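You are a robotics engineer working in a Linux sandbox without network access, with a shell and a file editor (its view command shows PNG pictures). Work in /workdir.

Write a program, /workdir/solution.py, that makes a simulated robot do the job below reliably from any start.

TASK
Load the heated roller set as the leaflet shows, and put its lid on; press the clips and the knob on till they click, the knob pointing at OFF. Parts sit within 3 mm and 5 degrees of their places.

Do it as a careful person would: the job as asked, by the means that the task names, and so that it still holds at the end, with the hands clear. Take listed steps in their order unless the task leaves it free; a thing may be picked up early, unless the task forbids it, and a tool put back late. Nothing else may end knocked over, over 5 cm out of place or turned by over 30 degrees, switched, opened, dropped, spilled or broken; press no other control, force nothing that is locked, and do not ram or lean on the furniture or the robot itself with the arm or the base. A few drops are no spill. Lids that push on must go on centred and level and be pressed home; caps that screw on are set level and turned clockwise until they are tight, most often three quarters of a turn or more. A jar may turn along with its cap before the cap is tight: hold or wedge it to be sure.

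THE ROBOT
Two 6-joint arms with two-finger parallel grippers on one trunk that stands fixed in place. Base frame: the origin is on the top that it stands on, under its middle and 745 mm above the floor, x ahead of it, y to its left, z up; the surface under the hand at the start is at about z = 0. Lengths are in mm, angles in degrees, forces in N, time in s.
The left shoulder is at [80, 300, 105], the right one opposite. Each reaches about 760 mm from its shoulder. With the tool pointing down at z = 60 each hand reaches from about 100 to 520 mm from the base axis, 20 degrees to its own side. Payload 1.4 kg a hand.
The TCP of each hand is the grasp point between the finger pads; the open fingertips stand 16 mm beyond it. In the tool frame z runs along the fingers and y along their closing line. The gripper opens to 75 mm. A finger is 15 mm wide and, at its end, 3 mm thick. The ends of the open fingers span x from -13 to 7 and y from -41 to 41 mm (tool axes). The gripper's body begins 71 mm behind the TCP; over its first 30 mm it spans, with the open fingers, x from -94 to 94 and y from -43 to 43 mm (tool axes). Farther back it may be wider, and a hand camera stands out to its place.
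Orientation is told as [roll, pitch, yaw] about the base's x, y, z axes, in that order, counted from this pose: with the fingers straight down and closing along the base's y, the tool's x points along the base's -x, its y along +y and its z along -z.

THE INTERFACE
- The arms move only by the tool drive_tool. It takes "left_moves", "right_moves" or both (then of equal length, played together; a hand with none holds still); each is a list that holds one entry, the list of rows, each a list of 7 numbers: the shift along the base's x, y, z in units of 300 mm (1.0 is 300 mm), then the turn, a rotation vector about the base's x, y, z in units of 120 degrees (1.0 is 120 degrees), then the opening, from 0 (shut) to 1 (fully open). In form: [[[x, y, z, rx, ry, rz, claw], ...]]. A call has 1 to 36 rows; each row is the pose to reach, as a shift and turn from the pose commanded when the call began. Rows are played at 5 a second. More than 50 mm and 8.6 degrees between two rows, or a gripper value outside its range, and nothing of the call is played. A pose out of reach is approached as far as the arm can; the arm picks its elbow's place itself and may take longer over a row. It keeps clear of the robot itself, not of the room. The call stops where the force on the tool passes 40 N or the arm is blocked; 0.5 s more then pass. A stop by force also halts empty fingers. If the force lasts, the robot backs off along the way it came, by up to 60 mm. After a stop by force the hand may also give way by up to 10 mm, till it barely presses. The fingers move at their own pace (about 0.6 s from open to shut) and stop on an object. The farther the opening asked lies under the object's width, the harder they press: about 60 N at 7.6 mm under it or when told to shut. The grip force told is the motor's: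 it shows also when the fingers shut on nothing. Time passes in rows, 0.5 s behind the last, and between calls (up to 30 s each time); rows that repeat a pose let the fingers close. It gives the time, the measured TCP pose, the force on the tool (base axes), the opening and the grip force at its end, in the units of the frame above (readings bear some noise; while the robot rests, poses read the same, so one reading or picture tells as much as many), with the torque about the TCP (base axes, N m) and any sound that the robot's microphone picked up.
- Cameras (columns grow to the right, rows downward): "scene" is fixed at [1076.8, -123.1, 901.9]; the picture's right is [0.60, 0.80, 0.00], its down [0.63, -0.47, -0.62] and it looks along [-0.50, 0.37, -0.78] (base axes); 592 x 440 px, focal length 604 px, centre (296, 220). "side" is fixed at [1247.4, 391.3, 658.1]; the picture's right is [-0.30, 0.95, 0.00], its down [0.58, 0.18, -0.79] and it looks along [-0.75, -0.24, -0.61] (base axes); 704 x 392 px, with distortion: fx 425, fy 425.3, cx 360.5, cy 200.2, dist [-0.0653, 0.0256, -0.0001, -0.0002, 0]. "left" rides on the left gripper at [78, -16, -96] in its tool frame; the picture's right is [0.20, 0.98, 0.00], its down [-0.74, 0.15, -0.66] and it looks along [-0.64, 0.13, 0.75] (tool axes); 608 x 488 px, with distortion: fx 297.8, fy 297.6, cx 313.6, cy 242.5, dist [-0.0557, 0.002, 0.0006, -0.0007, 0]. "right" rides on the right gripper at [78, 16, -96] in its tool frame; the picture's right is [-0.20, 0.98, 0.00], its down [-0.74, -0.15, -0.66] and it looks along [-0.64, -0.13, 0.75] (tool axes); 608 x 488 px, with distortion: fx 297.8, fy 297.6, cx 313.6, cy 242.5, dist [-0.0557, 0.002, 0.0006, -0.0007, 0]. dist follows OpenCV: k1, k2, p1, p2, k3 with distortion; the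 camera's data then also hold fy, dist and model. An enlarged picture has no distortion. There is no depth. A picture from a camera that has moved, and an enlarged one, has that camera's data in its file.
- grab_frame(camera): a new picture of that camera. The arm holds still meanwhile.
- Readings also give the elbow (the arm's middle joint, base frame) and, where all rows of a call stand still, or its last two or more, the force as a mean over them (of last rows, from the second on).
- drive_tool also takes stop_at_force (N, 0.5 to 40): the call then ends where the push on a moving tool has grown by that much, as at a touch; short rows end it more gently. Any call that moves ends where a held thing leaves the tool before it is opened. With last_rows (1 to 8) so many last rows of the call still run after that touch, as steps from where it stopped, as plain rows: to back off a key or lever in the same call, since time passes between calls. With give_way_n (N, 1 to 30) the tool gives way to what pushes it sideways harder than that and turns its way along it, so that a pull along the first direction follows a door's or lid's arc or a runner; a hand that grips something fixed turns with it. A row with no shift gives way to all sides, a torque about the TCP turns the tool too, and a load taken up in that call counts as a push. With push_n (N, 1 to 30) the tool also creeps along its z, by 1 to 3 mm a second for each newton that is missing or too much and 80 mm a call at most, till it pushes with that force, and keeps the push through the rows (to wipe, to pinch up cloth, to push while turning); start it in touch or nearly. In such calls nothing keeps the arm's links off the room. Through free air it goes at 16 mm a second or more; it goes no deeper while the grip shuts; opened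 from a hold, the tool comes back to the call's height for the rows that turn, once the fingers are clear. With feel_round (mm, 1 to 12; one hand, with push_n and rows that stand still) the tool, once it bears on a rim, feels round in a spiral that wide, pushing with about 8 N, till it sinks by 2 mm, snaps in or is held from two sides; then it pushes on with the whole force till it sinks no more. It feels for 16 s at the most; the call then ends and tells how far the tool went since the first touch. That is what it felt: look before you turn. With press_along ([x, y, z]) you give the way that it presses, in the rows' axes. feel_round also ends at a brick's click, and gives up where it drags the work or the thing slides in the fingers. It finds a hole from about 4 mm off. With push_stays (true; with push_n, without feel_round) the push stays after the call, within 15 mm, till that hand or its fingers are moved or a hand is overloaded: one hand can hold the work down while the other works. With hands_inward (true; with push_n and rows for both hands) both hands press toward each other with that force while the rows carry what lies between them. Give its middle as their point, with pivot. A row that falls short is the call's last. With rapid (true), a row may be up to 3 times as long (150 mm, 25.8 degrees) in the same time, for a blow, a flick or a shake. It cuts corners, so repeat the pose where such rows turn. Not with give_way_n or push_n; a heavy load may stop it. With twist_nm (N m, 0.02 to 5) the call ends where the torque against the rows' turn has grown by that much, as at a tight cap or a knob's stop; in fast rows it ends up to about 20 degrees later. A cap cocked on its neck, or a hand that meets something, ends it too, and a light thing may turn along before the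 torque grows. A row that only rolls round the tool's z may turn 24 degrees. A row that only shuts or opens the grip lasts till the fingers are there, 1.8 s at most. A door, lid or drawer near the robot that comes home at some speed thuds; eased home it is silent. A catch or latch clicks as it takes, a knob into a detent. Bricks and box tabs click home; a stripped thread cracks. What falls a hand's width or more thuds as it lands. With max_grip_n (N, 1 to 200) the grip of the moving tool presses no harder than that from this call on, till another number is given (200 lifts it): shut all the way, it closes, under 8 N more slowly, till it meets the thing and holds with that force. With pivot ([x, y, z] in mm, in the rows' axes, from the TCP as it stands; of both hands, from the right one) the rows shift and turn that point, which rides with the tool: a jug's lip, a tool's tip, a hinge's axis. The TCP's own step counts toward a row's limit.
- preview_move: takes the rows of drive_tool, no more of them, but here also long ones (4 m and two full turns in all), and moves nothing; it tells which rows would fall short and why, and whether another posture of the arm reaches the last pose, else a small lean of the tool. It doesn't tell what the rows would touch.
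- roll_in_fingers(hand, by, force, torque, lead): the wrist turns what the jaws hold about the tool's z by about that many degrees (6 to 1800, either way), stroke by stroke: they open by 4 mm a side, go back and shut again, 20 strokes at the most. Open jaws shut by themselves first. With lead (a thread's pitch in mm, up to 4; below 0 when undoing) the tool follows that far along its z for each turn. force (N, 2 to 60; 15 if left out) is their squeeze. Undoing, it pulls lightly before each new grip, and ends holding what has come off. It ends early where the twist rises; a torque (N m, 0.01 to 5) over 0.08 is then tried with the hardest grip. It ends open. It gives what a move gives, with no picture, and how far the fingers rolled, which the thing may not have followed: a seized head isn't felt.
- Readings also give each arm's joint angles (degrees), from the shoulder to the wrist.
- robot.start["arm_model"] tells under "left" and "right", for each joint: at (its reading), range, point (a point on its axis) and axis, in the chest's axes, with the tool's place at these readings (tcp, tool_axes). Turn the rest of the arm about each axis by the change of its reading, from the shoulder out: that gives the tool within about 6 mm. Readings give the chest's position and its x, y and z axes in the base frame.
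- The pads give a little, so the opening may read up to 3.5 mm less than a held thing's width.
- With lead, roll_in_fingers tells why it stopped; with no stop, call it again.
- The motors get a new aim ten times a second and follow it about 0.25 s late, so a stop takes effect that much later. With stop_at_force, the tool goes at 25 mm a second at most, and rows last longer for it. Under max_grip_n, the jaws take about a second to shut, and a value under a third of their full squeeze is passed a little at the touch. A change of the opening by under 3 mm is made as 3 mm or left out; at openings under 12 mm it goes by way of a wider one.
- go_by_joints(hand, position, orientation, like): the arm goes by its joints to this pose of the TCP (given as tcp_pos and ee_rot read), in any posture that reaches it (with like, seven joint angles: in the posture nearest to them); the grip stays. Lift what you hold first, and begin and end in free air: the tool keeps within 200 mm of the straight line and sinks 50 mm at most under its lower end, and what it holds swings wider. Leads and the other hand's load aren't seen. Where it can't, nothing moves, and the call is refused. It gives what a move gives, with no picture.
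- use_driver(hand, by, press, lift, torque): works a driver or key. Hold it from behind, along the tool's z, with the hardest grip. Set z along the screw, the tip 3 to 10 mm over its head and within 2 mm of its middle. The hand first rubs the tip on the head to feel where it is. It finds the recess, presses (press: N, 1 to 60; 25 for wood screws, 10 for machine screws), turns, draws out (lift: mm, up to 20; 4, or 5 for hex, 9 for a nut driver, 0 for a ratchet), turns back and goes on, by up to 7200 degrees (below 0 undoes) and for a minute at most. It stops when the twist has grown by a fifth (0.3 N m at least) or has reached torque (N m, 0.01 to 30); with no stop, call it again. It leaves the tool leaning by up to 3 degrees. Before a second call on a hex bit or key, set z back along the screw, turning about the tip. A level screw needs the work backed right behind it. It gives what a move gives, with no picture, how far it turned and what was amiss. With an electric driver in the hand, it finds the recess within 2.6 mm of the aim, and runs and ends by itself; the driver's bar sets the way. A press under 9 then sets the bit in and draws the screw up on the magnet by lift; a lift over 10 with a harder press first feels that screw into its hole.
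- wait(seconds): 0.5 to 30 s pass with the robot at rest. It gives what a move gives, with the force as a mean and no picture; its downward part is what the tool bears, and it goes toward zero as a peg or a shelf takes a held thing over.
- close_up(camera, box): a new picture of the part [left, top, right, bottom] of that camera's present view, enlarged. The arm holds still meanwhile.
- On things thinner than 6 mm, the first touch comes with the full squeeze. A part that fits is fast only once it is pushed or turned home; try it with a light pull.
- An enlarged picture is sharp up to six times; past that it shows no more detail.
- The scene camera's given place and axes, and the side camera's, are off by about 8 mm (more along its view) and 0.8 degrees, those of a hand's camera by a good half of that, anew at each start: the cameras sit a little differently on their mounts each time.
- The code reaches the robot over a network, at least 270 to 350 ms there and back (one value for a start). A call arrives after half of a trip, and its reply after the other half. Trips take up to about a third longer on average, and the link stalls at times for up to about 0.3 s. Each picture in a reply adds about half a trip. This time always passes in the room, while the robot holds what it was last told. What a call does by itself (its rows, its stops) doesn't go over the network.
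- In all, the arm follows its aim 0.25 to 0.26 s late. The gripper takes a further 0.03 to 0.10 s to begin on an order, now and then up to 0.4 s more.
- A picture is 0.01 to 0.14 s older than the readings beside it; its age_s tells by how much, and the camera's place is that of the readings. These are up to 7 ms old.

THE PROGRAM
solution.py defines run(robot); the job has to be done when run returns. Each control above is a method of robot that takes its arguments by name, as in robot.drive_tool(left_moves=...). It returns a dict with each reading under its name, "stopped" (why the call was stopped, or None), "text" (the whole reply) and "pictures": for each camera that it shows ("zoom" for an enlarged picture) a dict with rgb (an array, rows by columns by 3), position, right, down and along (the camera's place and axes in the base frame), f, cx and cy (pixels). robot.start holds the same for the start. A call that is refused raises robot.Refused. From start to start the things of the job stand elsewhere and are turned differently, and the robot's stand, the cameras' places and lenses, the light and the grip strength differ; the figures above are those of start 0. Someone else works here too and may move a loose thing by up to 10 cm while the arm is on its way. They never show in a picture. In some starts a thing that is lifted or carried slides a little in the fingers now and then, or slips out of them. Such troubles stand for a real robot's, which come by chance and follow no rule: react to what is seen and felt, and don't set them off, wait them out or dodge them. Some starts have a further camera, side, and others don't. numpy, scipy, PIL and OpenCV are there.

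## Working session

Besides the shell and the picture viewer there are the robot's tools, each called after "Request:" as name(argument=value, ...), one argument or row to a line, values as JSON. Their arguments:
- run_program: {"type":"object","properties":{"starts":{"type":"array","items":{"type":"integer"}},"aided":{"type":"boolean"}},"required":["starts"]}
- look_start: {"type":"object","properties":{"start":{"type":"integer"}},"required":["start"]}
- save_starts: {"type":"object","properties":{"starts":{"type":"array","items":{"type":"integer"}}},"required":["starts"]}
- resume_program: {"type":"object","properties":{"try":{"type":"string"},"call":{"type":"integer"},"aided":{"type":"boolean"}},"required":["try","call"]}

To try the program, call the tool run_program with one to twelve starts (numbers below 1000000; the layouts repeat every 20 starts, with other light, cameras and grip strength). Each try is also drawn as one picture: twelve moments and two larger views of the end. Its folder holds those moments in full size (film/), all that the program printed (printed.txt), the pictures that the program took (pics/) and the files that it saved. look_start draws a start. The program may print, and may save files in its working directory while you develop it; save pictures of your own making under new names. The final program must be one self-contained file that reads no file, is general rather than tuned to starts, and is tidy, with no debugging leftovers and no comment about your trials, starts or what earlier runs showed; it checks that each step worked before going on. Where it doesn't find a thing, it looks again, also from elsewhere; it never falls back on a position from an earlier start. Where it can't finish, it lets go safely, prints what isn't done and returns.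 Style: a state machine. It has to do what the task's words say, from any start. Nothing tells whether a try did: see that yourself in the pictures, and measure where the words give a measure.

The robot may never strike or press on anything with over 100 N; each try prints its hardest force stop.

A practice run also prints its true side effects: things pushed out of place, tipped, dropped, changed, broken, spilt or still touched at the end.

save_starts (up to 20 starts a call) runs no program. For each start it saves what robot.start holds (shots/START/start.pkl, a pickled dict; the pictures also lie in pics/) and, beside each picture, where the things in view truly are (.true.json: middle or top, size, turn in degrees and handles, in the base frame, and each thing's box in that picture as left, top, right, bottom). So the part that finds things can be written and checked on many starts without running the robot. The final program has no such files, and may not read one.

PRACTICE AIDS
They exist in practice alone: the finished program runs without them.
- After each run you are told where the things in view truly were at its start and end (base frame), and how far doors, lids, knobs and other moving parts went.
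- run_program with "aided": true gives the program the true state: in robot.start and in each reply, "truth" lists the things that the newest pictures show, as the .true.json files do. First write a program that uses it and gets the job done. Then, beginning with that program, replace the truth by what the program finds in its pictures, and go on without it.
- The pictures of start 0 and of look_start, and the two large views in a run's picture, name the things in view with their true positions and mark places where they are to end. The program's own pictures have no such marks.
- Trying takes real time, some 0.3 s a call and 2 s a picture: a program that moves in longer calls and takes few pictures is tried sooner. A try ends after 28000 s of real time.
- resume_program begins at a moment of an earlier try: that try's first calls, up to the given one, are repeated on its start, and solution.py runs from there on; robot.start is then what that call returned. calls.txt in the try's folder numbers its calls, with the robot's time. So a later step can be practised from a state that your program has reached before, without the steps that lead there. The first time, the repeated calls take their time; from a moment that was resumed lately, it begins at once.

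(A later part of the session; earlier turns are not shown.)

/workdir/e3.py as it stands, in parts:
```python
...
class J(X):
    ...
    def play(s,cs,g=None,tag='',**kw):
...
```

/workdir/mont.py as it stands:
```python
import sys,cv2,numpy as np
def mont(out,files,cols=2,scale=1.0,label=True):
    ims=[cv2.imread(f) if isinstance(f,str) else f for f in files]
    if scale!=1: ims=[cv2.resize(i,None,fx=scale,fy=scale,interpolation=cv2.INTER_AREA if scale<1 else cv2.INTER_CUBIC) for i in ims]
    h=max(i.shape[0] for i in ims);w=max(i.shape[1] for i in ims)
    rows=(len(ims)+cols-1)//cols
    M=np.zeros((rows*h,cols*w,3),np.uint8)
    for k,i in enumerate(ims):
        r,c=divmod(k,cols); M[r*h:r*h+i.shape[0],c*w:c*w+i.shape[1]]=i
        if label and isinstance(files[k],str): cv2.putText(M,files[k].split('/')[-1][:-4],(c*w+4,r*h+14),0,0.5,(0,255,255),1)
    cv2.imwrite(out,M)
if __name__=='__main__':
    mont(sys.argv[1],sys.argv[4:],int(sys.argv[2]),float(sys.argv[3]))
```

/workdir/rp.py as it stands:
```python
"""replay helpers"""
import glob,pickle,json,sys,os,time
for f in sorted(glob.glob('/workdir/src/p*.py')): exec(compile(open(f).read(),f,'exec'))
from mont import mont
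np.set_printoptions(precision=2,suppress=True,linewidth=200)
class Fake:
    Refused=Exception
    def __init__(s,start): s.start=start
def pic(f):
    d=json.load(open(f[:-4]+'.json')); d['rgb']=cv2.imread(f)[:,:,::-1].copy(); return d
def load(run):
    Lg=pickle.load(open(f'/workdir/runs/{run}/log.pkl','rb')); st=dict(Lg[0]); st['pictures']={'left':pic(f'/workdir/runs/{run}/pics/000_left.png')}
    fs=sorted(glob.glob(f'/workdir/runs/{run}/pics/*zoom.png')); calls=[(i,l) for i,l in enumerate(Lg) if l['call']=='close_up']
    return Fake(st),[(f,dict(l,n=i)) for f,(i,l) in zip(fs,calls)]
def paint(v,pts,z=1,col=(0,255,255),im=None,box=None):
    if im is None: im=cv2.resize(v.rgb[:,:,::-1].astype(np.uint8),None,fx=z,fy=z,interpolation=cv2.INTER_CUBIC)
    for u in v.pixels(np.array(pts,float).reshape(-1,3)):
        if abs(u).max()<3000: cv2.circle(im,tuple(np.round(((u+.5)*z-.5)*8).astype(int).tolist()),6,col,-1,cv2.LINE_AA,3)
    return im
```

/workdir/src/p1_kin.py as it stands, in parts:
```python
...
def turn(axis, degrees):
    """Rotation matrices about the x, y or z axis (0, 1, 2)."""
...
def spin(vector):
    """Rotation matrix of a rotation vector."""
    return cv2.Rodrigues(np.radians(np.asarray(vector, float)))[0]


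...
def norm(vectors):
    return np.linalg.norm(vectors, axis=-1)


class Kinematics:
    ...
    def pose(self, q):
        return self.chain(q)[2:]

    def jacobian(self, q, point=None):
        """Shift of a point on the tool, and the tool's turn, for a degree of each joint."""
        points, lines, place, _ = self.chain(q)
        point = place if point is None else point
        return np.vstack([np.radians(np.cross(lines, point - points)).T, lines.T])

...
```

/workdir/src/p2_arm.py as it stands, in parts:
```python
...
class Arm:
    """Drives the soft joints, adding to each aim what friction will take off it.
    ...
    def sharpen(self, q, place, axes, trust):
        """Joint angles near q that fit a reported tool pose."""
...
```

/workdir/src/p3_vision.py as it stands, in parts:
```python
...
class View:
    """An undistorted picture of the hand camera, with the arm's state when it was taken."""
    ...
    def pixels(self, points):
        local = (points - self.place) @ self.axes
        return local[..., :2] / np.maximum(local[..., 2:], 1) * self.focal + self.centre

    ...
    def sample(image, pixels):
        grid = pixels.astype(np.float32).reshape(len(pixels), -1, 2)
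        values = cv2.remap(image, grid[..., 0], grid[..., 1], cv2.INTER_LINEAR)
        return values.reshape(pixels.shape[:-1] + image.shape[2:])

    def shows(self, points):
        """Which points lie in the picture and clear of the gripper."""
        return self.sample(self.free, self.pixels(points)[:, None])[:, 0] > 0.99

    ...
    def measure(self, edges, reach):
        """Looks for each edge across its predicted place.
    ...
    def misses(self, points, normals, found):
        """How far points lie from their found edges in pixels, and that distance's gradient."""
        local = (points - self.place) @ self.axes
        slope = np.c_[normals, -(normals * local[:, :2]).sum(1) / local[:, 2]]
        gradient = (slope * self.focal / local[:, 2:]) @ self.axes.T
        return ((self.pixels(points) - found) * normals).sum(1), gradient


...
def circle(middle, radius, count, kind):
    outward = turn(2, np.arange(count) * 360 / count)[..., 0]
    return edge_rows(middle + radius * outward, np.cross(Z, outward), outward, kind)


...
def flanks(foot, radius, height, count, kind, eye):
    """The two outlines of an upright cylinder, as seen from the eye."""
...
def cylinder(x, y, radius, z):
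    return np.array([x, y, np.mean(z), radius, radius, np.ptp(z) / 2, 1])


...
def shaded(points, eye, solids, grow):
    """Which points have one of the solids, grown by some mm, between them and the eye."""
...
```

View /workdir/v/m1.png

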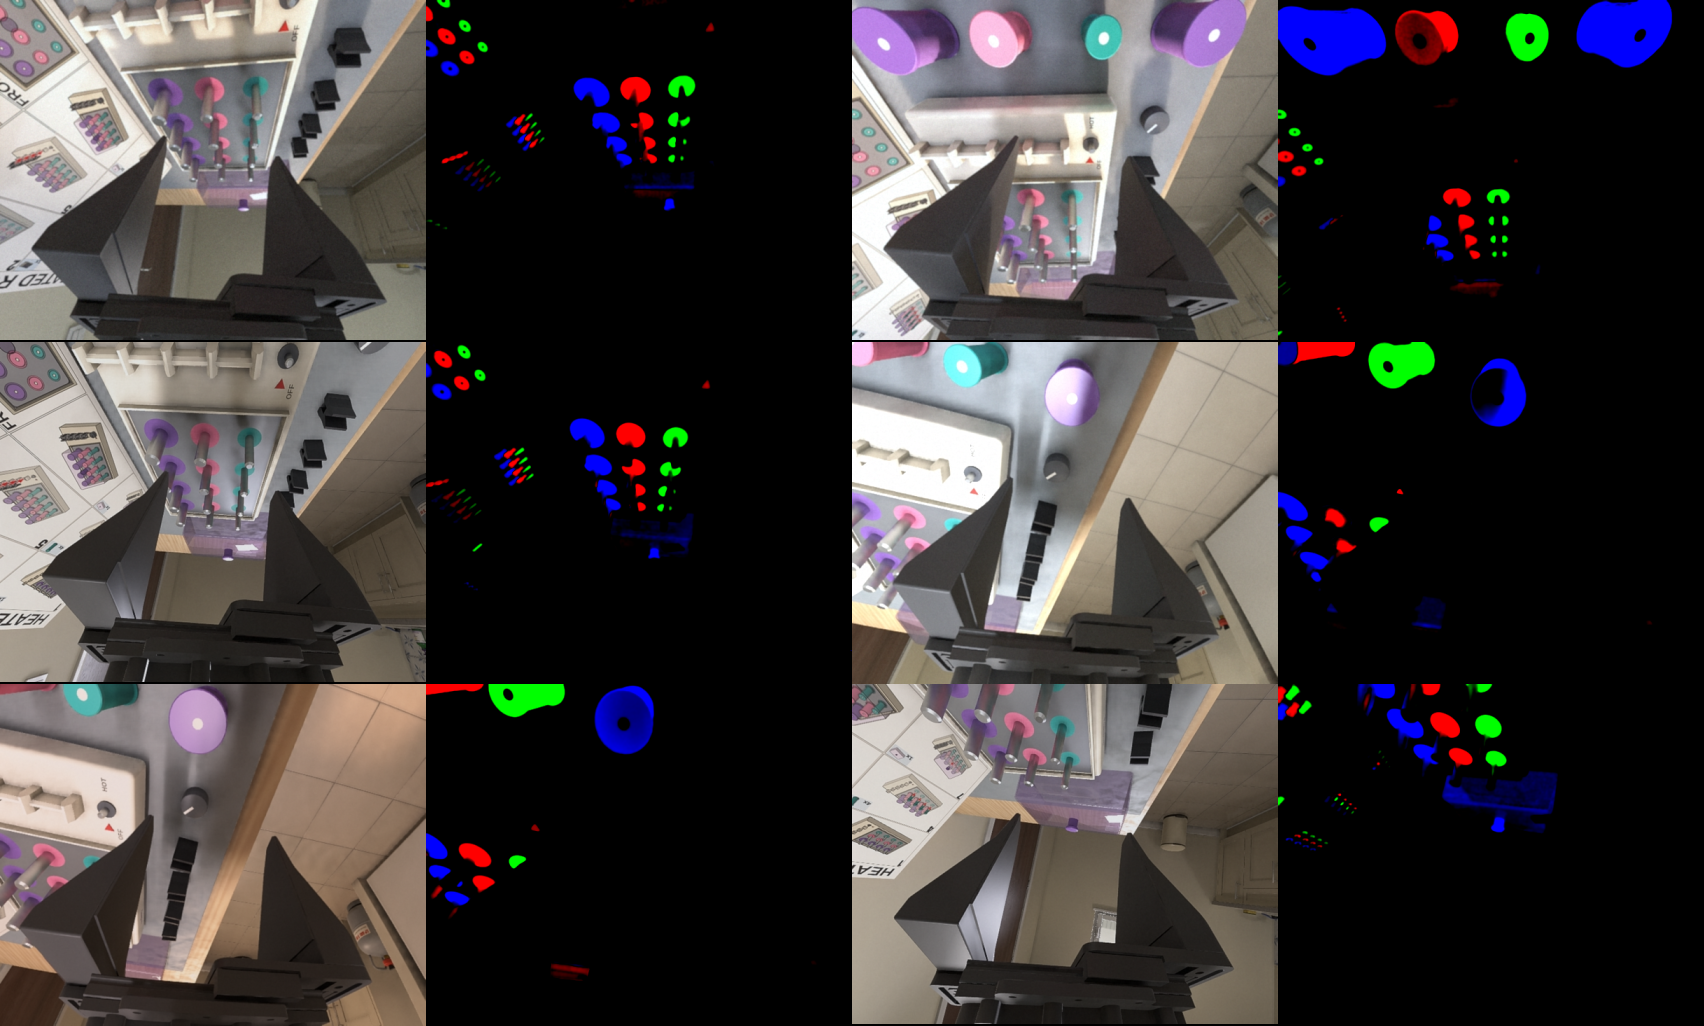

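```bash
cd /workdir && cat > src/p4_things.py <<'EOF'


MAT = 9.0


class Thing:
    """A rigid thing: its pose, its solids and the edges by which it is seen."""

    name = "thing"
    solids = np.zeros((0, 7))

    def __init__(self, place=(0, 0, 0), axes=np.eye(3)):
        self.place, self.axes = np.array(place, float), np.array(axes, float)

    def local(self, points):
        return (points - self.place) @ self.axes

    def world(self, points):
        return self.place + np.asarray(points) @ self.axes.T

    def edges(self, eye):
        raise NotImplementedError

    def seen_edges(self, view, things):
        """The edges that a view should show, in world axes."""
        eye = self.local(view.place)
        edges = self.edges(eye)
        edges = edges[~shaded(edges[:, :3], eye, self.solids, -0.5)]
        edges[:, :9] = (edges[:, :9].reshape(-1, 3, 3) @ self.axes.T).reshape(-1, 9)
        edges[:, :3] += self.place
        return edges[self.in_sight(edges[:, :3], view, things)] if len(edges) else edges

    def in_sight(self, points, view, things):
        seen = view.shows(points)
        for other in things:
            if other is not self and seen.any():
                seen[seen] = ~shaded(other.local(points[seen]), other.local(view.place),
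                                     other.solids, 1.0)
        return seen


class Heater(Thing):
    """Its origin is on the table under its middle; x runs from the rail to the far posts."""

    name = "heater"
    DECK, POST_TOP = 51.2, 96.0
    POSTS = np.array([[[-40 + 52 * i, 52 * (size - 1), 51.2] for i in range(4)]
                      for size in range(3)])
    POST_RADII, RING_RADII = (8, 6.5, 5), (19.9, 17, 13.9)
    SPINDLE = np.array([-118, 72, 51.4])

    def __init__(self):
        super().__init__()
        self.solids = np.array(
            [box((-155, 155), (-95, 95), (MAT, 51)), cylinder(*self.SPINDLE[:2], 3.2, (51, 63)),
             box((-128, -110), (-92, 52), (51, 72))]
            + [cylinder(x, y, self.POST_RADII[size], (51, self.POST_TOP - 1))
               for size in range(3) for x, y, _ in self.POSTS[size]])

    def edges(self, eye):
        edges = [circle(self.SPINDLE, 8.3, 16, DARK)]
        for size, row in enumerate(self.POSTS):
            radius = self.POST_RADII[size]
            for post in row:
                edges += [circle(post, self.RING_RADII[size], 24, size),
                          flanks(post + 8 * Z, radius, 33, 4, ANY, eye)]
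        return np.vstack(edges)
EOF
cat > src/p5_calibration.py <<'EOF'


class Calibration:
    """A Kalman filter for how the true hand, its camera and the heater lie to the readings.

    Each joint is off by a constant, bends under its load and has play. The camera sits
    askew on its mount, the stand sags, and a small rest of error drifts as the arm travels.
    """

    OFFSET, FLEX, PLAY, MOUNT, DRIFT = (slice(k, k + 6) for k in range(0, 30, 6))
    STAND, HEATER = slice(30, 33), slice(33, 36)
    PLAY_TORQUE = np.repeat([0.5, 0.2], 3)
    DRIFT_SIZE = np.repeat([0.45, 0.07], 3)

    def __init__(self, kin, start, heater):
        self.kin, self.heater = kin, heater
        model, picture = start["arm_model"]["left"], start["pictures"]["left"]
        tool_axes = np.array(model["tool_axes"])
        self.mount_place = tool_axes @ (picture["position"] - np.array(start["left_tcp_pos"]))
        self.mount_axes = tool_axes @ self.camera_axes(picture)
        self.x = np.r_[np.zeros(6), 0.03, 0.04, 0.025, 0.23, 0.3, 0.15,
                       0.24, 0.03, 0, 0.15, 0.16, 0.15, np.zeros(12), 0.1, -0.6, -3, 0, 0, 0]
        self.cov = np.diag(np.r_[0.1, 0.5, 0.6, 2.2, 2.2, 2.2, 0.03, 0.02, 0.02, 0.06, 0.12, 0.05,
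                                 np.full(6, 0.06), 4, 4, 4, 0.4, 0.4, 0.4, self.DRIFT_SIZE,
                                 0.3, 0.4, 3, 50, 50, 5] ** 2)
        self.last_q = None

    @staticmethod
    def camera_axes(picture):
        return np.array([picture["right"], picture["down"], picture["along"]], float).T

    def reported_tool(self, picture):
        """The tool pose that the robot read when it took a picture."""
        axes = self.camera_axes(picture) @ self.mount_axes.T
        return np.array(picture["position"]) - axes @ self.mount_place, axes

    def joint_error(self, load):
        return (self.x[self.OFFSET] + self.x[self.FLEX] * load
                + self.x[self.PLAY] * np.tanh(load / self.PLAY_TORQUE))

    def stand(self):
        """The turn and shift from the arm's own frame to the world."""
        lean_x, lean_y, height = self.x[self.STAND]
        axes = spin([lean_x, lean_y, 0])
        return axes, self.kin.base - axes @ self.kin.base + height * Z

    def tool(self, q, load=None):
        """The true tool pose at joint readings; without a load the arm is taken as at ease."""
        load = self.kin.weight(q) if load is None else load
        place, axes = self.kin.pose(q + self.joint_error(load))
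        lean, shift = self.stand()
        drift = self.x[self.DRIFT]
        return place @ lean.T + shift + drift[:3], spin(drift[3:]) @ lean @ axes

    def solve(self, place, axes):
        """The joint readings for true tool poses, and by how much each is out of reach."""
        lean, shift = self.stand()
        drift = self.x[self.DRIFT]
        true, short = self.kin.solve((place - shift - drift[:3]) @ lean,
                                     (spin(drift[3:]) @ lean).T @ axes)
        q = true - self.joint_error(self.kin.weight(true))
        kept = np.clip(q, *(self.kin.limits + [2, -2]).T)
        return kept, short + abs(q - kept).max(-1)

    def camera(self, place, axes):
        mount = self.x[self.MOUNT]
        return place + axes @ (self.mount_place + mount[:3]), axes @ spin(mount[3:]) @ self.mount_axes

    def place_view(self, view):
        view.tool = self.tool(view.q, view.load)
        view.place, view.axes = self.camera(*view.tool)
        x, y, heading = self.x[self.HEATER]
        self.heater.place, self.heater.axes = np.array([x, y, 0]), turn(2, heading)

    def travel(self, q):
        """Lets the drift fade and renew itself with the way gone since the last picture."""
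        if self.last_q is not None:
            keep = np.ones(len(self.x))
            keep[self.DRIFT] = np.exp(-0.1 - norm(q - self.last_q) / 15)
            self.x, self.cov = self.x * keep, self.cov * np.outer(keep, keep)
            self.cov[self.DRIFT, self.DRIFT] += np.diag((1 - keep[self.DRIFT] ** 2)
                                                        * self.DRIFT_SIZE ** 2)
        self.doubt_heater(0.1)
        self.last_q = q

    def doubt_heater(self, mm):
        self.cov[self.HEATER, self.HEATER] += np.diag([1, 1, 0.1]) * mm ** 2

    def motions(self, view):
        """How the state moves the camera (shift, then turn) against the heater and the tool."""
        def about(axis, point):
            return np.r_[np.radians(np.cross(axis, view.place - point)), axis]

        joints = self.kin.jacobian(view.q + self.joint_error(view.load), view.place)
        to_tool = np.zeros((6, len(self.x)))
        to_tool[:, self.MOUNT] = np.kron(np.eye(2), view.tool[1])
        to_heater = to_tool.copy()
        to_heater[:, :18] = np.hstack([joints, joints * view.load,
                                       joints * np.tanh(view.load / self.PLAY_TORQUE)])
        to_heater[:, 24:] = np.array(
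            [*np.eye(6)[:3], *(about(axis, view.tool[0]) for axis in (X, Y, Z)),
             about(X, self.kin.base), about(Y, self.kin.base), np.eye(6)[2],
             *-np.eye(6)[:2], -about(Z, self.heater.place)]).T
        return to_heater, to_tool

    def update(self, view, find_edges, on_tool=False, start=None, widest=12):
        """Fits the state to edges of the heater or of the tool; gives the share that fit."""
        before, doubt = self.x.copy(), np.linalg.inv(self.cov)
        self.x = before.copy() if start is None else start.copy()
        self.place_view(view)
        cov, fitting = self.cov, 0
        for limit in (widest, 6, 3, 2):
            edges = find_edges()
            edges = edges[(edges[:, 9] != ANY) | (limit < 4)]
            if len(edges) < 20:
                break
            normals, found, strong = view.measure(edges, limit)
            if strong.sum() < 15:
                break
            points, normals, found = edges[strong, :3], normals[strong], found[strong]
            owner = Thing(*view.tool) if on_tool else self.heater
            own_points = owner.local(points)
            for _ in range(3):
                owner = Thing(*view.tool) if on_tool else self.heater
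                points = owner.world(own_points)
                miss, gradient = view.misses(points, normals, found)
                rows = -twist_rows(points - view.place, gradient) @ self.motions(view)[on_tool]
                weight = edge_weights(miss, gradient, limit)
                cov = np.linalg.inv(doubt + (rows.T * weight) @ rows)
                self.x = before + cov @ rows.T @ (weight * (rows @ (self.x - before) - miss))
                self.place_view(view)
            fitting = (abs(miss) < 1 + 0.2 * norm(gradient)).sum() / len(edges) * (limit == 2)
        change = self.x - before
        view.report = (len(edges), round(fitting, 2), round(change @ doubt @ change, 1))
        if fitting < 0.5:
            self.x = before
            self.place_view(view)
            return False
        self.cov = cov
        return True


def twist_rows(levers, gradient):
    """How edge distances change as their points shift, and turn about the levers' origin."""
    return np.c_[gradient, np.radians(np.cross(levers, gradient))]


def edge_weights(miss, gradient, reach):
    """Robust weights of edge distances; many samples of one edge count as fewer."""
    noise = np.hypot(max(0.4, reach / 5), 0.15 * norm(gradient))
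    return 1 / (noise ** 2 + miss ** 2) / max(1, len(miss) / 80)


def find_heater(view):
    """The heater's rough pose (x, y, heading) from its coloured rings, and how well it fits."""
    cell, half = 4.0, 90
    span = np.arange(-half, half + 1) * cell
    middle = view.place + 200 * view.axes[:, 2] * [1, 1, 0]
    grid = np.dstack([*np.meshgrid(middle[0] + span, middle[1] + span, indexing="ij"),
                      np.full((len(span),) * 2, Heater.DECK)])
    seen = view.sample(view.colours * view.free[..., None], view.pixels(grid))
    rings = cv2.blur(seen, (7, 7)) - cv2.blur(seen, (15, 15))
    margin, best = 45, (0, None)
    rings = np.pad(rings, [(margin, margin), (margin, margin), (0, 0)])
    middle_post = Heater.POSTS.mean((0, 1))
    for scale in (0.88, 1, 1.14):
        for heading in range(-180, 180, 5):
            offsets = (Heater.POSTS - middle_post) @ turn(2, heading).T * scale / cell
            score = sum(rings[i:i + len(span), j:j + len(span), size] for size in range(3)
                        for i, j, _ in margin + np.round(offsets[size]).astype(int)) / 12
            if score.max() > best[0]:
                spot = grid.reshape(-1, 3)[score.argmax()] - turn(2, heading) @ middle_post
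                best = (score.max(), np.r_[spot[:2], heading])
    return best


def align_rings(calibration, view, things):
    """A state near the present one at which the rings' colours fall on the rings."""
    heater, marks, sizes, signs = calibration.heater, [], [], []
    for size, row in enumerate(Heater.POSTS):
        for post in row:
            for step, sign in ((-4, 1), (4, -0.7)):
                marks.append(circle(post, Heater.RING_RADII[size] + step, 10, size)[:, :3])
                sizes += [size] * 10
                signs += [sign] * 10
    marks = np.vstack(marks)
    seen = ~shaded(marks, heater.local(view.place), heater.solids, -0.5)
    marks = heater.world(marks)
    seen &= heater.in_sight(marks, view, things)
    if seen.sum() < 30:
        return None
    levers, sizes, signs = marks[seen] - view.place, np.array(sizes)[seen], np.array(signs)[seen]
    motion = calibration.motions(view)[0]
    spread = motion @ calibration.cov @ motion.T
    root = np.linalg.cholesky(spread)
    colours = cv2.GaussianBlur(view.colours * view.free[..., None], (0, 0), 2)
    random, mean, cov = np.random.default_rng(0), np.zeros(6), np.eye(6)
    for count in (900, 500, 300, 200, 200, 200, 200, 200):
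        draws = random.multivariate_normal(mean, cov, count)
        twists = (draws @ root.T)[:, None]
        moved = view.place + levers - twists[..., :3] - np.cross(np.radians(twists[..., 3:]), levers)
        values = view.sample(colours, view.pixels(moved))[:, np.arange(len(sizes)), sizes]
        kept = draws[np.argsort(0.5 * (draws ** 2).sum(1) - values @ signs)[:20]]
        mean, cov = kept.mean(0), 1.3 * np.cov(kept.T) + 0.001 * np.eye(6)
    return calibration.x + calibration.cov @ motion.T @ np.linalg.solve(spread, root @ mean)
EOF
cat > t1.py <<'EOF'
from rp import *
GRIP=(np.array([[0,488],[0,340],[30,330],[110,260],[215,172],[238,185],[205,405],[295,375],[365,380],[378,215],[400,200],[470,300],[555,400],[608,440],[608,488]])-[313,242])/298
def views(run,verbose=True):
    robot,items=load(run); arm=Arm(robot); H=Heater(); C=Calibration(arm.kin,robot.start,H); V=[]
    for k,(f,l) in enumerate(items):
        p=pic(f); q=arm.sharpen(l['q0'],*C.reported_tool(p),.05); v=View(p,q,arm.kin.weight(q)-arm.STIFFNESS*(l['aim0']-q),l['width']); v.f=f
        C.travel(q); C.place_view(v); v.free=np.zeros(v.rgb.shape[:2],np.float32); v.free[5:-5,5:-5]=1; cv2.fillPoly(v.free,[np.int32(GRIP*v.focal+v.centre)],0); t=time.time()
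        if k==0: sc,C.x[C.HEATER]=find_heater(v); C.place_view(v); verbose and print(sc,C.x[C.HEATER],time.time()-t)
        st=align_rings(C,v,[]) if k<6 else None
        ok=C.update(v,lambda:H.seen_edges(v,[]),start=st); V.append(v); v.x=C.x.copy(); v.ok=ok
        verbose and print(f[-12:-9],ok,v.report,C.x[:6],C.x[18:24],C.x[30:],'%.2f'%(time.time()-t))
    xf=C.x.copy()
    for v in V:
        C.x=xf.copy(); C.x[C.DRIFT]=0; cov=C.cov.copy(); C.cov=cov*1e-3; C.cov[C.DRIFT,C.DRIFT]+=np.diag(C.DRIFT_SIZE**2); C.place_view(v)
        C.update(v,lambda:H.seen_edges(v,[]),widest=6); C.cov=cov
        v.place,v.axes,v.tool=H.local(v.place),H.axes.T@v.axes,(H.local(v.tool[0]),H.axes.T@v.tool[1])
    C.x=xf; verbose and print(C.x[6:18],'\nsd',np.sqrt(np.diag(C.cov)))
    return V,C
if __name__=='__main__':
    for run in ('014_start14','014_start19'):
        V,C=views(run); 
        for v in V: v.known_colours=None
        pickle.dump([v.__dict__ for v in V],open(f'/tmp/V_{run}.pkl','wb'))
EOF
python3 t1.py
```

```text
0.43311086 [528.14 151.78   5.  ] 0.07746434211730957
003 True (292, np.float64(0.91), np.float64(2.5)) [-0.   -0.01 -0.07 -2.31  1.83 -0.15] [ 0.58 -0.1   1.01 -0.05 -0.07  0.01] [  0.13  -0.63  -3.65 554.47 154.97   2.8 ] 0.13
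006 True (251, np.float64(0.96), np.float64(3.6)) [-0.    0.02  0.   -2.64  1.02 -1.29] [-3.36  0.35  2.17 -0.14  0.04  0.05] [  0.29  -0.66  -3.7  558.55 150.22   1.42] 0.07
007 True (65, np.float64(0.97), np.float64(0.8)) [-0.    0.02  0.   -2.68  1.   -1.31] [-3.7   0.25  2.26 -0.11  0.05  0.06] [  0.3   -0.65  -3.78 558.97 149.73   1.38] 0.06
009 True (197, np.float64(0.95), np.float64(1.2)) [-0.    0.04 -0.02 -2.69  0.96 -1.7 ] [-5.31  1.2   2.81 -0.1   0.06  0.05] [  0.24  -0.67  -3.98 560.84 150.13   1.04] 0.07
010 True (62, np.float64(0.98), np.float64(1.6)) [-0.    0.04 -0.02 -2.68  0.94 -1.71] [-5.09  1.34  2.86 -0.09  0.08  0.05] [  0.27  -0.71  -4.05 560.44 150.15   1.03] 0.06
013 True (291, np.float64(0.96), np.float64(2.7)) [-0.   -0.03 -0.02 -2.73  1.13 -1.87] [-4.91 -0.23  4.04  0.15  0.23  0.09] [  0.28  -0.7   -3.07 560.49 148.38   0.82] 0.09
014 True (37, np.float64(0.97), np.float64(1.3)) [-0.   -0.03 -0.01 -2.7   1.17 -1.87] [-4.78 -0.26  4.05  0.18  0.21  0.09] [  0.27  -0.7   -2.96 560.3  148.48   0.83] 0.02
017 True (227, np.float64(0.97), np.float64(3.1)) [-0.    0.02 -0.21 -2.59  1.11 -1.79] [-5.13  0.12  4.85  0.15  0.26  0.1 ] [  0.3   -0.7   -3.   561.04 148.19   0.91] 0.02
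018 True (69, np.float64(0.99), np.float64(0.5)) [-0.    0.02 -0.22 -2.59  1.12 -1.77] [-5.19  0.17  4.92  0.17  0.27  0.1 ] [  0.3   -0.71  -3.04 561.12 148.17   0.92] 0.05
020 True (193, np.float64(0.96), np.float64(1.4)) [-0.    0.01 -0.25 -2.49  1.1  -1.88] [-4.8   0.19  6.38  0.2   0.28  0.1 ] [  0.3   -0.76  -2.09 560.91 148.03   0.79] 0.02
021 False (14, 0, np.float64(0.0)) [-0.    0.01 -0.25 -2.49  1.1  -1.88] [-4.8   0.19  6.38  0.2   0.28  0.1 ] [  0.3   -0.76  -2.09 560.91 148.03   0.79] 0.00
024 True (187, np.float64(0.91), np.float64(1.7)) [-0.   -0.11 -0.04 -2.52  1.19 -1.91] [-4.76  0.16  6.32  0.22  0.28  0.09] [  0.21  -0.77  -2.54 560.29 148.82   0.79] 0.02
025 False (0, 0, np.float64(0.0)) [-0.   -0.11 -0.04 -2.52  1.19 -1.91] [-4.76  0.16  6.32  0.22  0.28  0.09] [  0.21  -0.77  -2.54 560.29 148.82   0.79] 0.00
028 True (241, np.float64(0.93), np.float64(0.9)) [-0.   -0.18 -0.01 -2.53  1.23 -1.93] [-4.81  0.14  6.34  0.22  0.29  0.09] [  0.18  -0.72  -2.69 560.38 149.02   0.77] 0.02
029 False (0, 0, np.float64(0.0)) [-0.   -0.18 -0.01 -2.53  1.23 -1.93] [-4.81  0.14  6.34  0.22  0.29  0.09] [  0.18  -0.72  -2.69 560.38 149.02   0.77] 0.00
031 True (231, np.float64(0.68), np.float64(1.6)) [-0.   -0.23  0.14 -2.67  1.28 -1.89] [-4.97  0.16  6.19  0.23  0.29  0.08] [  0.18  -0.66  -2.14 560.82 149.22   0.84] 0.02
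032 False (0, 0, np.float64(0.0)) [-0.   -0.23  0.14 -2.67  1.28 -1.89] [-4.97  0.16  6.19  0.23  0.29  0.08] [  0.18  -0.66  -2.14 560.82 149.22   0.84] 0.00
035 True (203, np.float64(0.9), np.float64(1.6)) [-0.   -0.23 -0.01 -2.65  1.27 -1.92] [-5.01  0.18  6.37  0.24  0.3   0.08] [  0.21  -0.65  -1.81 561.21 149.01   0.81] 0.02
036 False (0, 0, np.float64(0.0)) [-0.   -0.23 -0.01 -2.65  1.27 -1.92] [-5.01  0.18  6.37  0.24  0.3   0.08] [  0.21  -0.65  -1.81 561.21 149.01   0.81] 0.00
039 True (154, np.float64(0.96), np.float64(6.3)) [-0.01 -0.12 -0.22 -2.59  1.33 -1.98] [-4.92  0.31  7.1   0.26  0.29  0.12] [  0.16  -0.6   -0.94 561.9  148.7    0.67] 0.02
040 False (0, 0, np.float64(0.0)) [-0.01 -0.12 -0.22 -2.59  1.33 -1.98] [-4.92  0.31  7.1   0.26  0.29  0.12] [  0.16  -0.6   -0.94 561.9  148.7    0.67] 0.00
042 True (226, np.float64(0.96), np.float64(0.6)) [-0.01 -0.07 -0.22 -2.64  1.33 -1.98] [-4.93  0.34  7.21  0.26  0.3   0.12] [  0.16  -0.59  -0.56 562.09 148.75   0.68] 0.02
045 True (64, np.float64(0.95), np.float64(4.0)) [-0.01 -0.08 -0.29 -2.56  1.35 -2.04] [-4.98  0.4   6.96  0.28  0.28  0.14] [  0.13  -0.6   -1.02 561.93 148.71   0.58] 0.02
048 False (0, 0, np.float64(0.0)) [-0.01 -0.08 -0.29 -2.56  1.35 -2.04] [-4.98  0.4   6.96  0.28  0.28  0.14] [  0.13  -0.6   -1.02 561.93 148.71   0.58] 0.00
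049 False (0, 0, np.float64(0.0)) [-0.01 -0.08 -0.29 -2.56  1.35 -2.04] [-4.98  0.4   6.96  0.28  0.28  0.14] [  0.13  -0.6   -1.02 561.93 148.71   0.58] 0.00
051 True (187, np.float64(0.94), np.float64(0.5)) [-0.01 -0.08 -0.27 -2.6   1.36 -2.04] [-4.95  0.36  7.09  0.28  0.28  0.14] [  0.13  -0.58  -0.64 561.95 148.69   0.58] 0.02
[ 0.03  0.04  0.04  0.22  0.3   0.15  0.21  0.03 -0.    0.12  0.16  0.16] 
sd [0.1  0.28 0.31 0.24 0.08 0.39 0.03 0.02 0.02 0.05 0.12 0.05 0.05 0.06 0.06 0.04 0.05 0.06 0.39 0.83 0.68 0.06 0.06 0.38 0.34 0.31 0.28 0.06 0.06 0.06 0.09 0.18 1.31 1.03 1.03 0.15]
0.46424654 [543.26 139.58   0.  ] 0.06475162506103516
003 True (299, np.float64(0.93), np.float64(0.6)) [-0.    0.    0.01  0.33 -0.93  0.85] [-0.08  0.02 -0.16  0.03  0.01 -0.03] [  0.08  -0.59  -2.9  538.94 136.52  -2.53] 0.12
006 True (255, np.float64(0.95), np.float64(4.3)) [-0.   -0.    0.07  0.57 -0.23  3.55] [-4.14 -0.76  1.23 -0.08 -0.19 -0.08] [  0.18  -0.67  -3.17 543.36 138.45   0.34] 0.06
007 True (61, np.float64(0.97), np.float64(0.6)) [-0.   -0.01  0.07  0.55 -0.2   3.6 ] [-4.   -0.55  1.22 -0.05 -0.18 -0.08] [  0.19  -0.68  -3.14 543.4  138.66   0.37] 0.05
009 True (191, np.float64(0.92), np.float64(2.4)) [ 0.    0.13 -0.    0.38 -0.07  3.28] [-7.04 -0.4   1.43  0.01 -0.09 -0.09] [  0.12  -0.62  -2.78 547.6  138.51   0.11] 0.06
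010 True (41, np.float64(1.0), np.float64(0.0)) [ 0.    0.13 -0.    0.38 -0.06  3.3 ] [-7.06 -0.41  1.43  0.01 -0.08 -0.09] [  0.12  -0.62  -2.77 547.64 138.53   0.12] 0.05
013 True (261, np.float64(0.98), np.float64(4.0)) [ 0.    0.17  0.12  0.64 -0.08  3.01] [-7.43 -0.58  1.53  0.07 -0.47 -0.08] [  0.03  -0.64  -2.74 547.05 138.56  -0.11] 0.07
014 True (30, np.float64(1.0), np.float64(1.2)) [ 0.    0.16  0.12  0.67 -0.04  3.01] [-7.34 -0.6   1.55  0.12 -0.49 -0.08] [  0.03  -0.64  -2.64 546.88 138.64  -0.1 ] 0.02
017 True (210, np.float64(0.98), np.float64(2.5)) [ 0.    0.16  0.2   0.61 -0.08  3.01] [-7.45 -1.03  1.27  0.1  -0.5  -0.07] [  0.06  -0.66  -2.7  546.47 138.06  -0.17] 0.02
018 True (69, np.float64(0.97), np.float64(0.3)) [ 0.    0.16  0.2   0.61 -0.08  3.01] [-7.45 -0.99  1.31  0.11 -0.49 -0.07] [  0.06  -0.66  -2.71 546.48 138.08  -0.18] 0.02
020 True (153, np.float64(0.97), np.float64(0.6)) [ 0.    0.08  0.17  0.74 -0.12  2.95] [-7.09 -1.01  2.4   0.12 -0.51 -0.07] [  0.09  -0.7   -2.4  545.87 138.01  -0.25] 0.02
021 False (14, 0, np.float64(0.0)) [ 0.    0.08  0.17  0.74 -0.12  2.95] [-7.09 -1.01  2.4   0.12 -0.51 -0.07] [  0.09  -0.7   -2.4  545.87 138.01  -0.25] 0.00
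024 True (191, np.float64(0.97), np.float64(1.2)) [ 0.   -0.01  0.18  0.97 -0.17  3.05] [-6.91 -1.05  3.27  0.09 -0.51 -0.1 ] [  0.08  -0.83  -3.09 544.54 138.56  -0.13] 0.02
025 False (0, 0, np.float64(0.0)) [ 0.   -0.01  0.18  0.97 -0.17  3.05] [-6.91 -1.05  3.27  0.09 -0.51 -0.1 ] [  0.08  -0.83  -3.09 544.54 138.56  -0.13] 0.00
028 True (249, np.float64(0.94), np.float64(1.7)) [ 0.    0.03  0.11  1.01 -0.21  3.09] [-6.74 -0.98  3.49  0.06 -0.52 -0.1 ] [  0.09  -0.86  -3.01 544.34 138.5   -0.09] 0.02
029 False (0, 0, np.float64(0.0)) [ 0.    0.03  0.11  1.01 -0.21  3.09] [-6.74 -0.98  3.49  0.06 -0.52 -0.1 ] [  0.09  -0.86  -3.01 544.34 138.5   -0.09] 0.00
031 True (210, np.float64(0.7), np.float64(2.6)) [ 0.    0.05 -0.03  1.13 -0.2   3.19] [-6.68 -0.95  2.86  0.06 -0.55 -0.11] [  0.1   -0.82  -3.83 544.33 138.65   0.02] 0.02
032 False (15, 0, np.float64(0.0)) [ 0.    0.05 -0.03  1.13 -0.2   3.19] [-6.68 -0.95  2.86  0.06 -0.55 -0.11] [  0.1   -0.82  -3.83 544.33 138.65   0.02] 0.00
035 True (179, np.float64(0.79), np.float64(2.6)) [ 0.    0.09 -0.04  1.1  -0.22  3.23] [-6.65 -1.04  2.66  0.04 -0.55 -0.11] [  0.12  -0.81  -3.76 544.48 138.43   0.04] 0.02
036 False (0, 0, np.float64(0.0)) [ 0.    0.09 -0.04  1.1  -0.22  3.23] [-6.65 -1.04  2.66  0.04 -0.55 -0.11] [  0.12  -0.81  -3.76 544.48 138.43   0.04] 0.00
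039 True (156, np.float64(0.93), np.float64(1.9)) [ 0.    0.01  0.1   1.02 -0.23  3.24] [-6.65 -1.04  2.21  0.03 -0.56 -0.12] [  0.13  -0.81  -4.03 544.2  138.7    0.1 ] 0.02
040 False (0, 0, np.float64(0.0)) [ 0.    0.01  0.1   1.02 -0.23  3.24] [-6.65 -1.04  2.21  0.03 -0.56 -0.12] [  0.13  -0.81  -4.03 544.2  138.7    0.1 ] 0.00
042 True (265, np.float64(0.98), np.float64(1.1)) [ 0.    0.03  0.17  0.94 -0.23  3.21] [-6.59 -0.95  2.34  0.04 -0.56 -0.12] [  0.13  -0.83  -3.48 544.05 138.77   0.04] 0.02
045 True (109, np.float64(0.92), np.float64(7.7)) [ 0.    0.05  0.06  1.09 -0.21  3.09] [-6.61 -0.83  2.2   0.1  -0.57 -0.09] [  0.1   -0.86  -4.12 543.59 138.62  -0.15] 0.02
048 False (0, 0, np.float64(0.0)) [ 0.    0.05  0.06  1.09 -0.21  3.09] [-6.61 -0.83  2.2   0.1  -0.57 -0.09] [  0.1   -0.86  -4.12 543.59 138.62  -0.15] 0.00
049 False (0, 0, np.float64(0.0)) [ 0.    0.05  0.06  1.09 -0.21  3.09] [-6.61 -0.83  2.2   0.1  -0.57 -0.09] [  0.1   -0.86  -4.12 543.59 138.62  -0.15] 0.00
051 True (198, np.float64(0.96), np.float64(1.5)) [ 0.    0.1   0.09  1.02 -0.19  3.1 ] [-6.61 -0.85  2.4   0.09 -0.57 -0.09] [  0.08  -0.86  -3.52 543.74 138.5   -0.13] 0.02
[0.02 0.04 0.03 0.21 0.32 0.15 0.17 0.03 0.   0.14 0.17 0.18] 
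sd [0.1  0.29 0.31 0.24 0.08 0.39 0.03 0.01 0.02 0.05 0.12 0.05 0.05 0.06 0.06 0.04 0.05 0.05 0.4  0.82 0.68 0.06 0.06 0.38 0.33 0.32 0.28 0.06 0.06 0.06 0.09 0.18 1.34 1.02 0.99 0.15]
```

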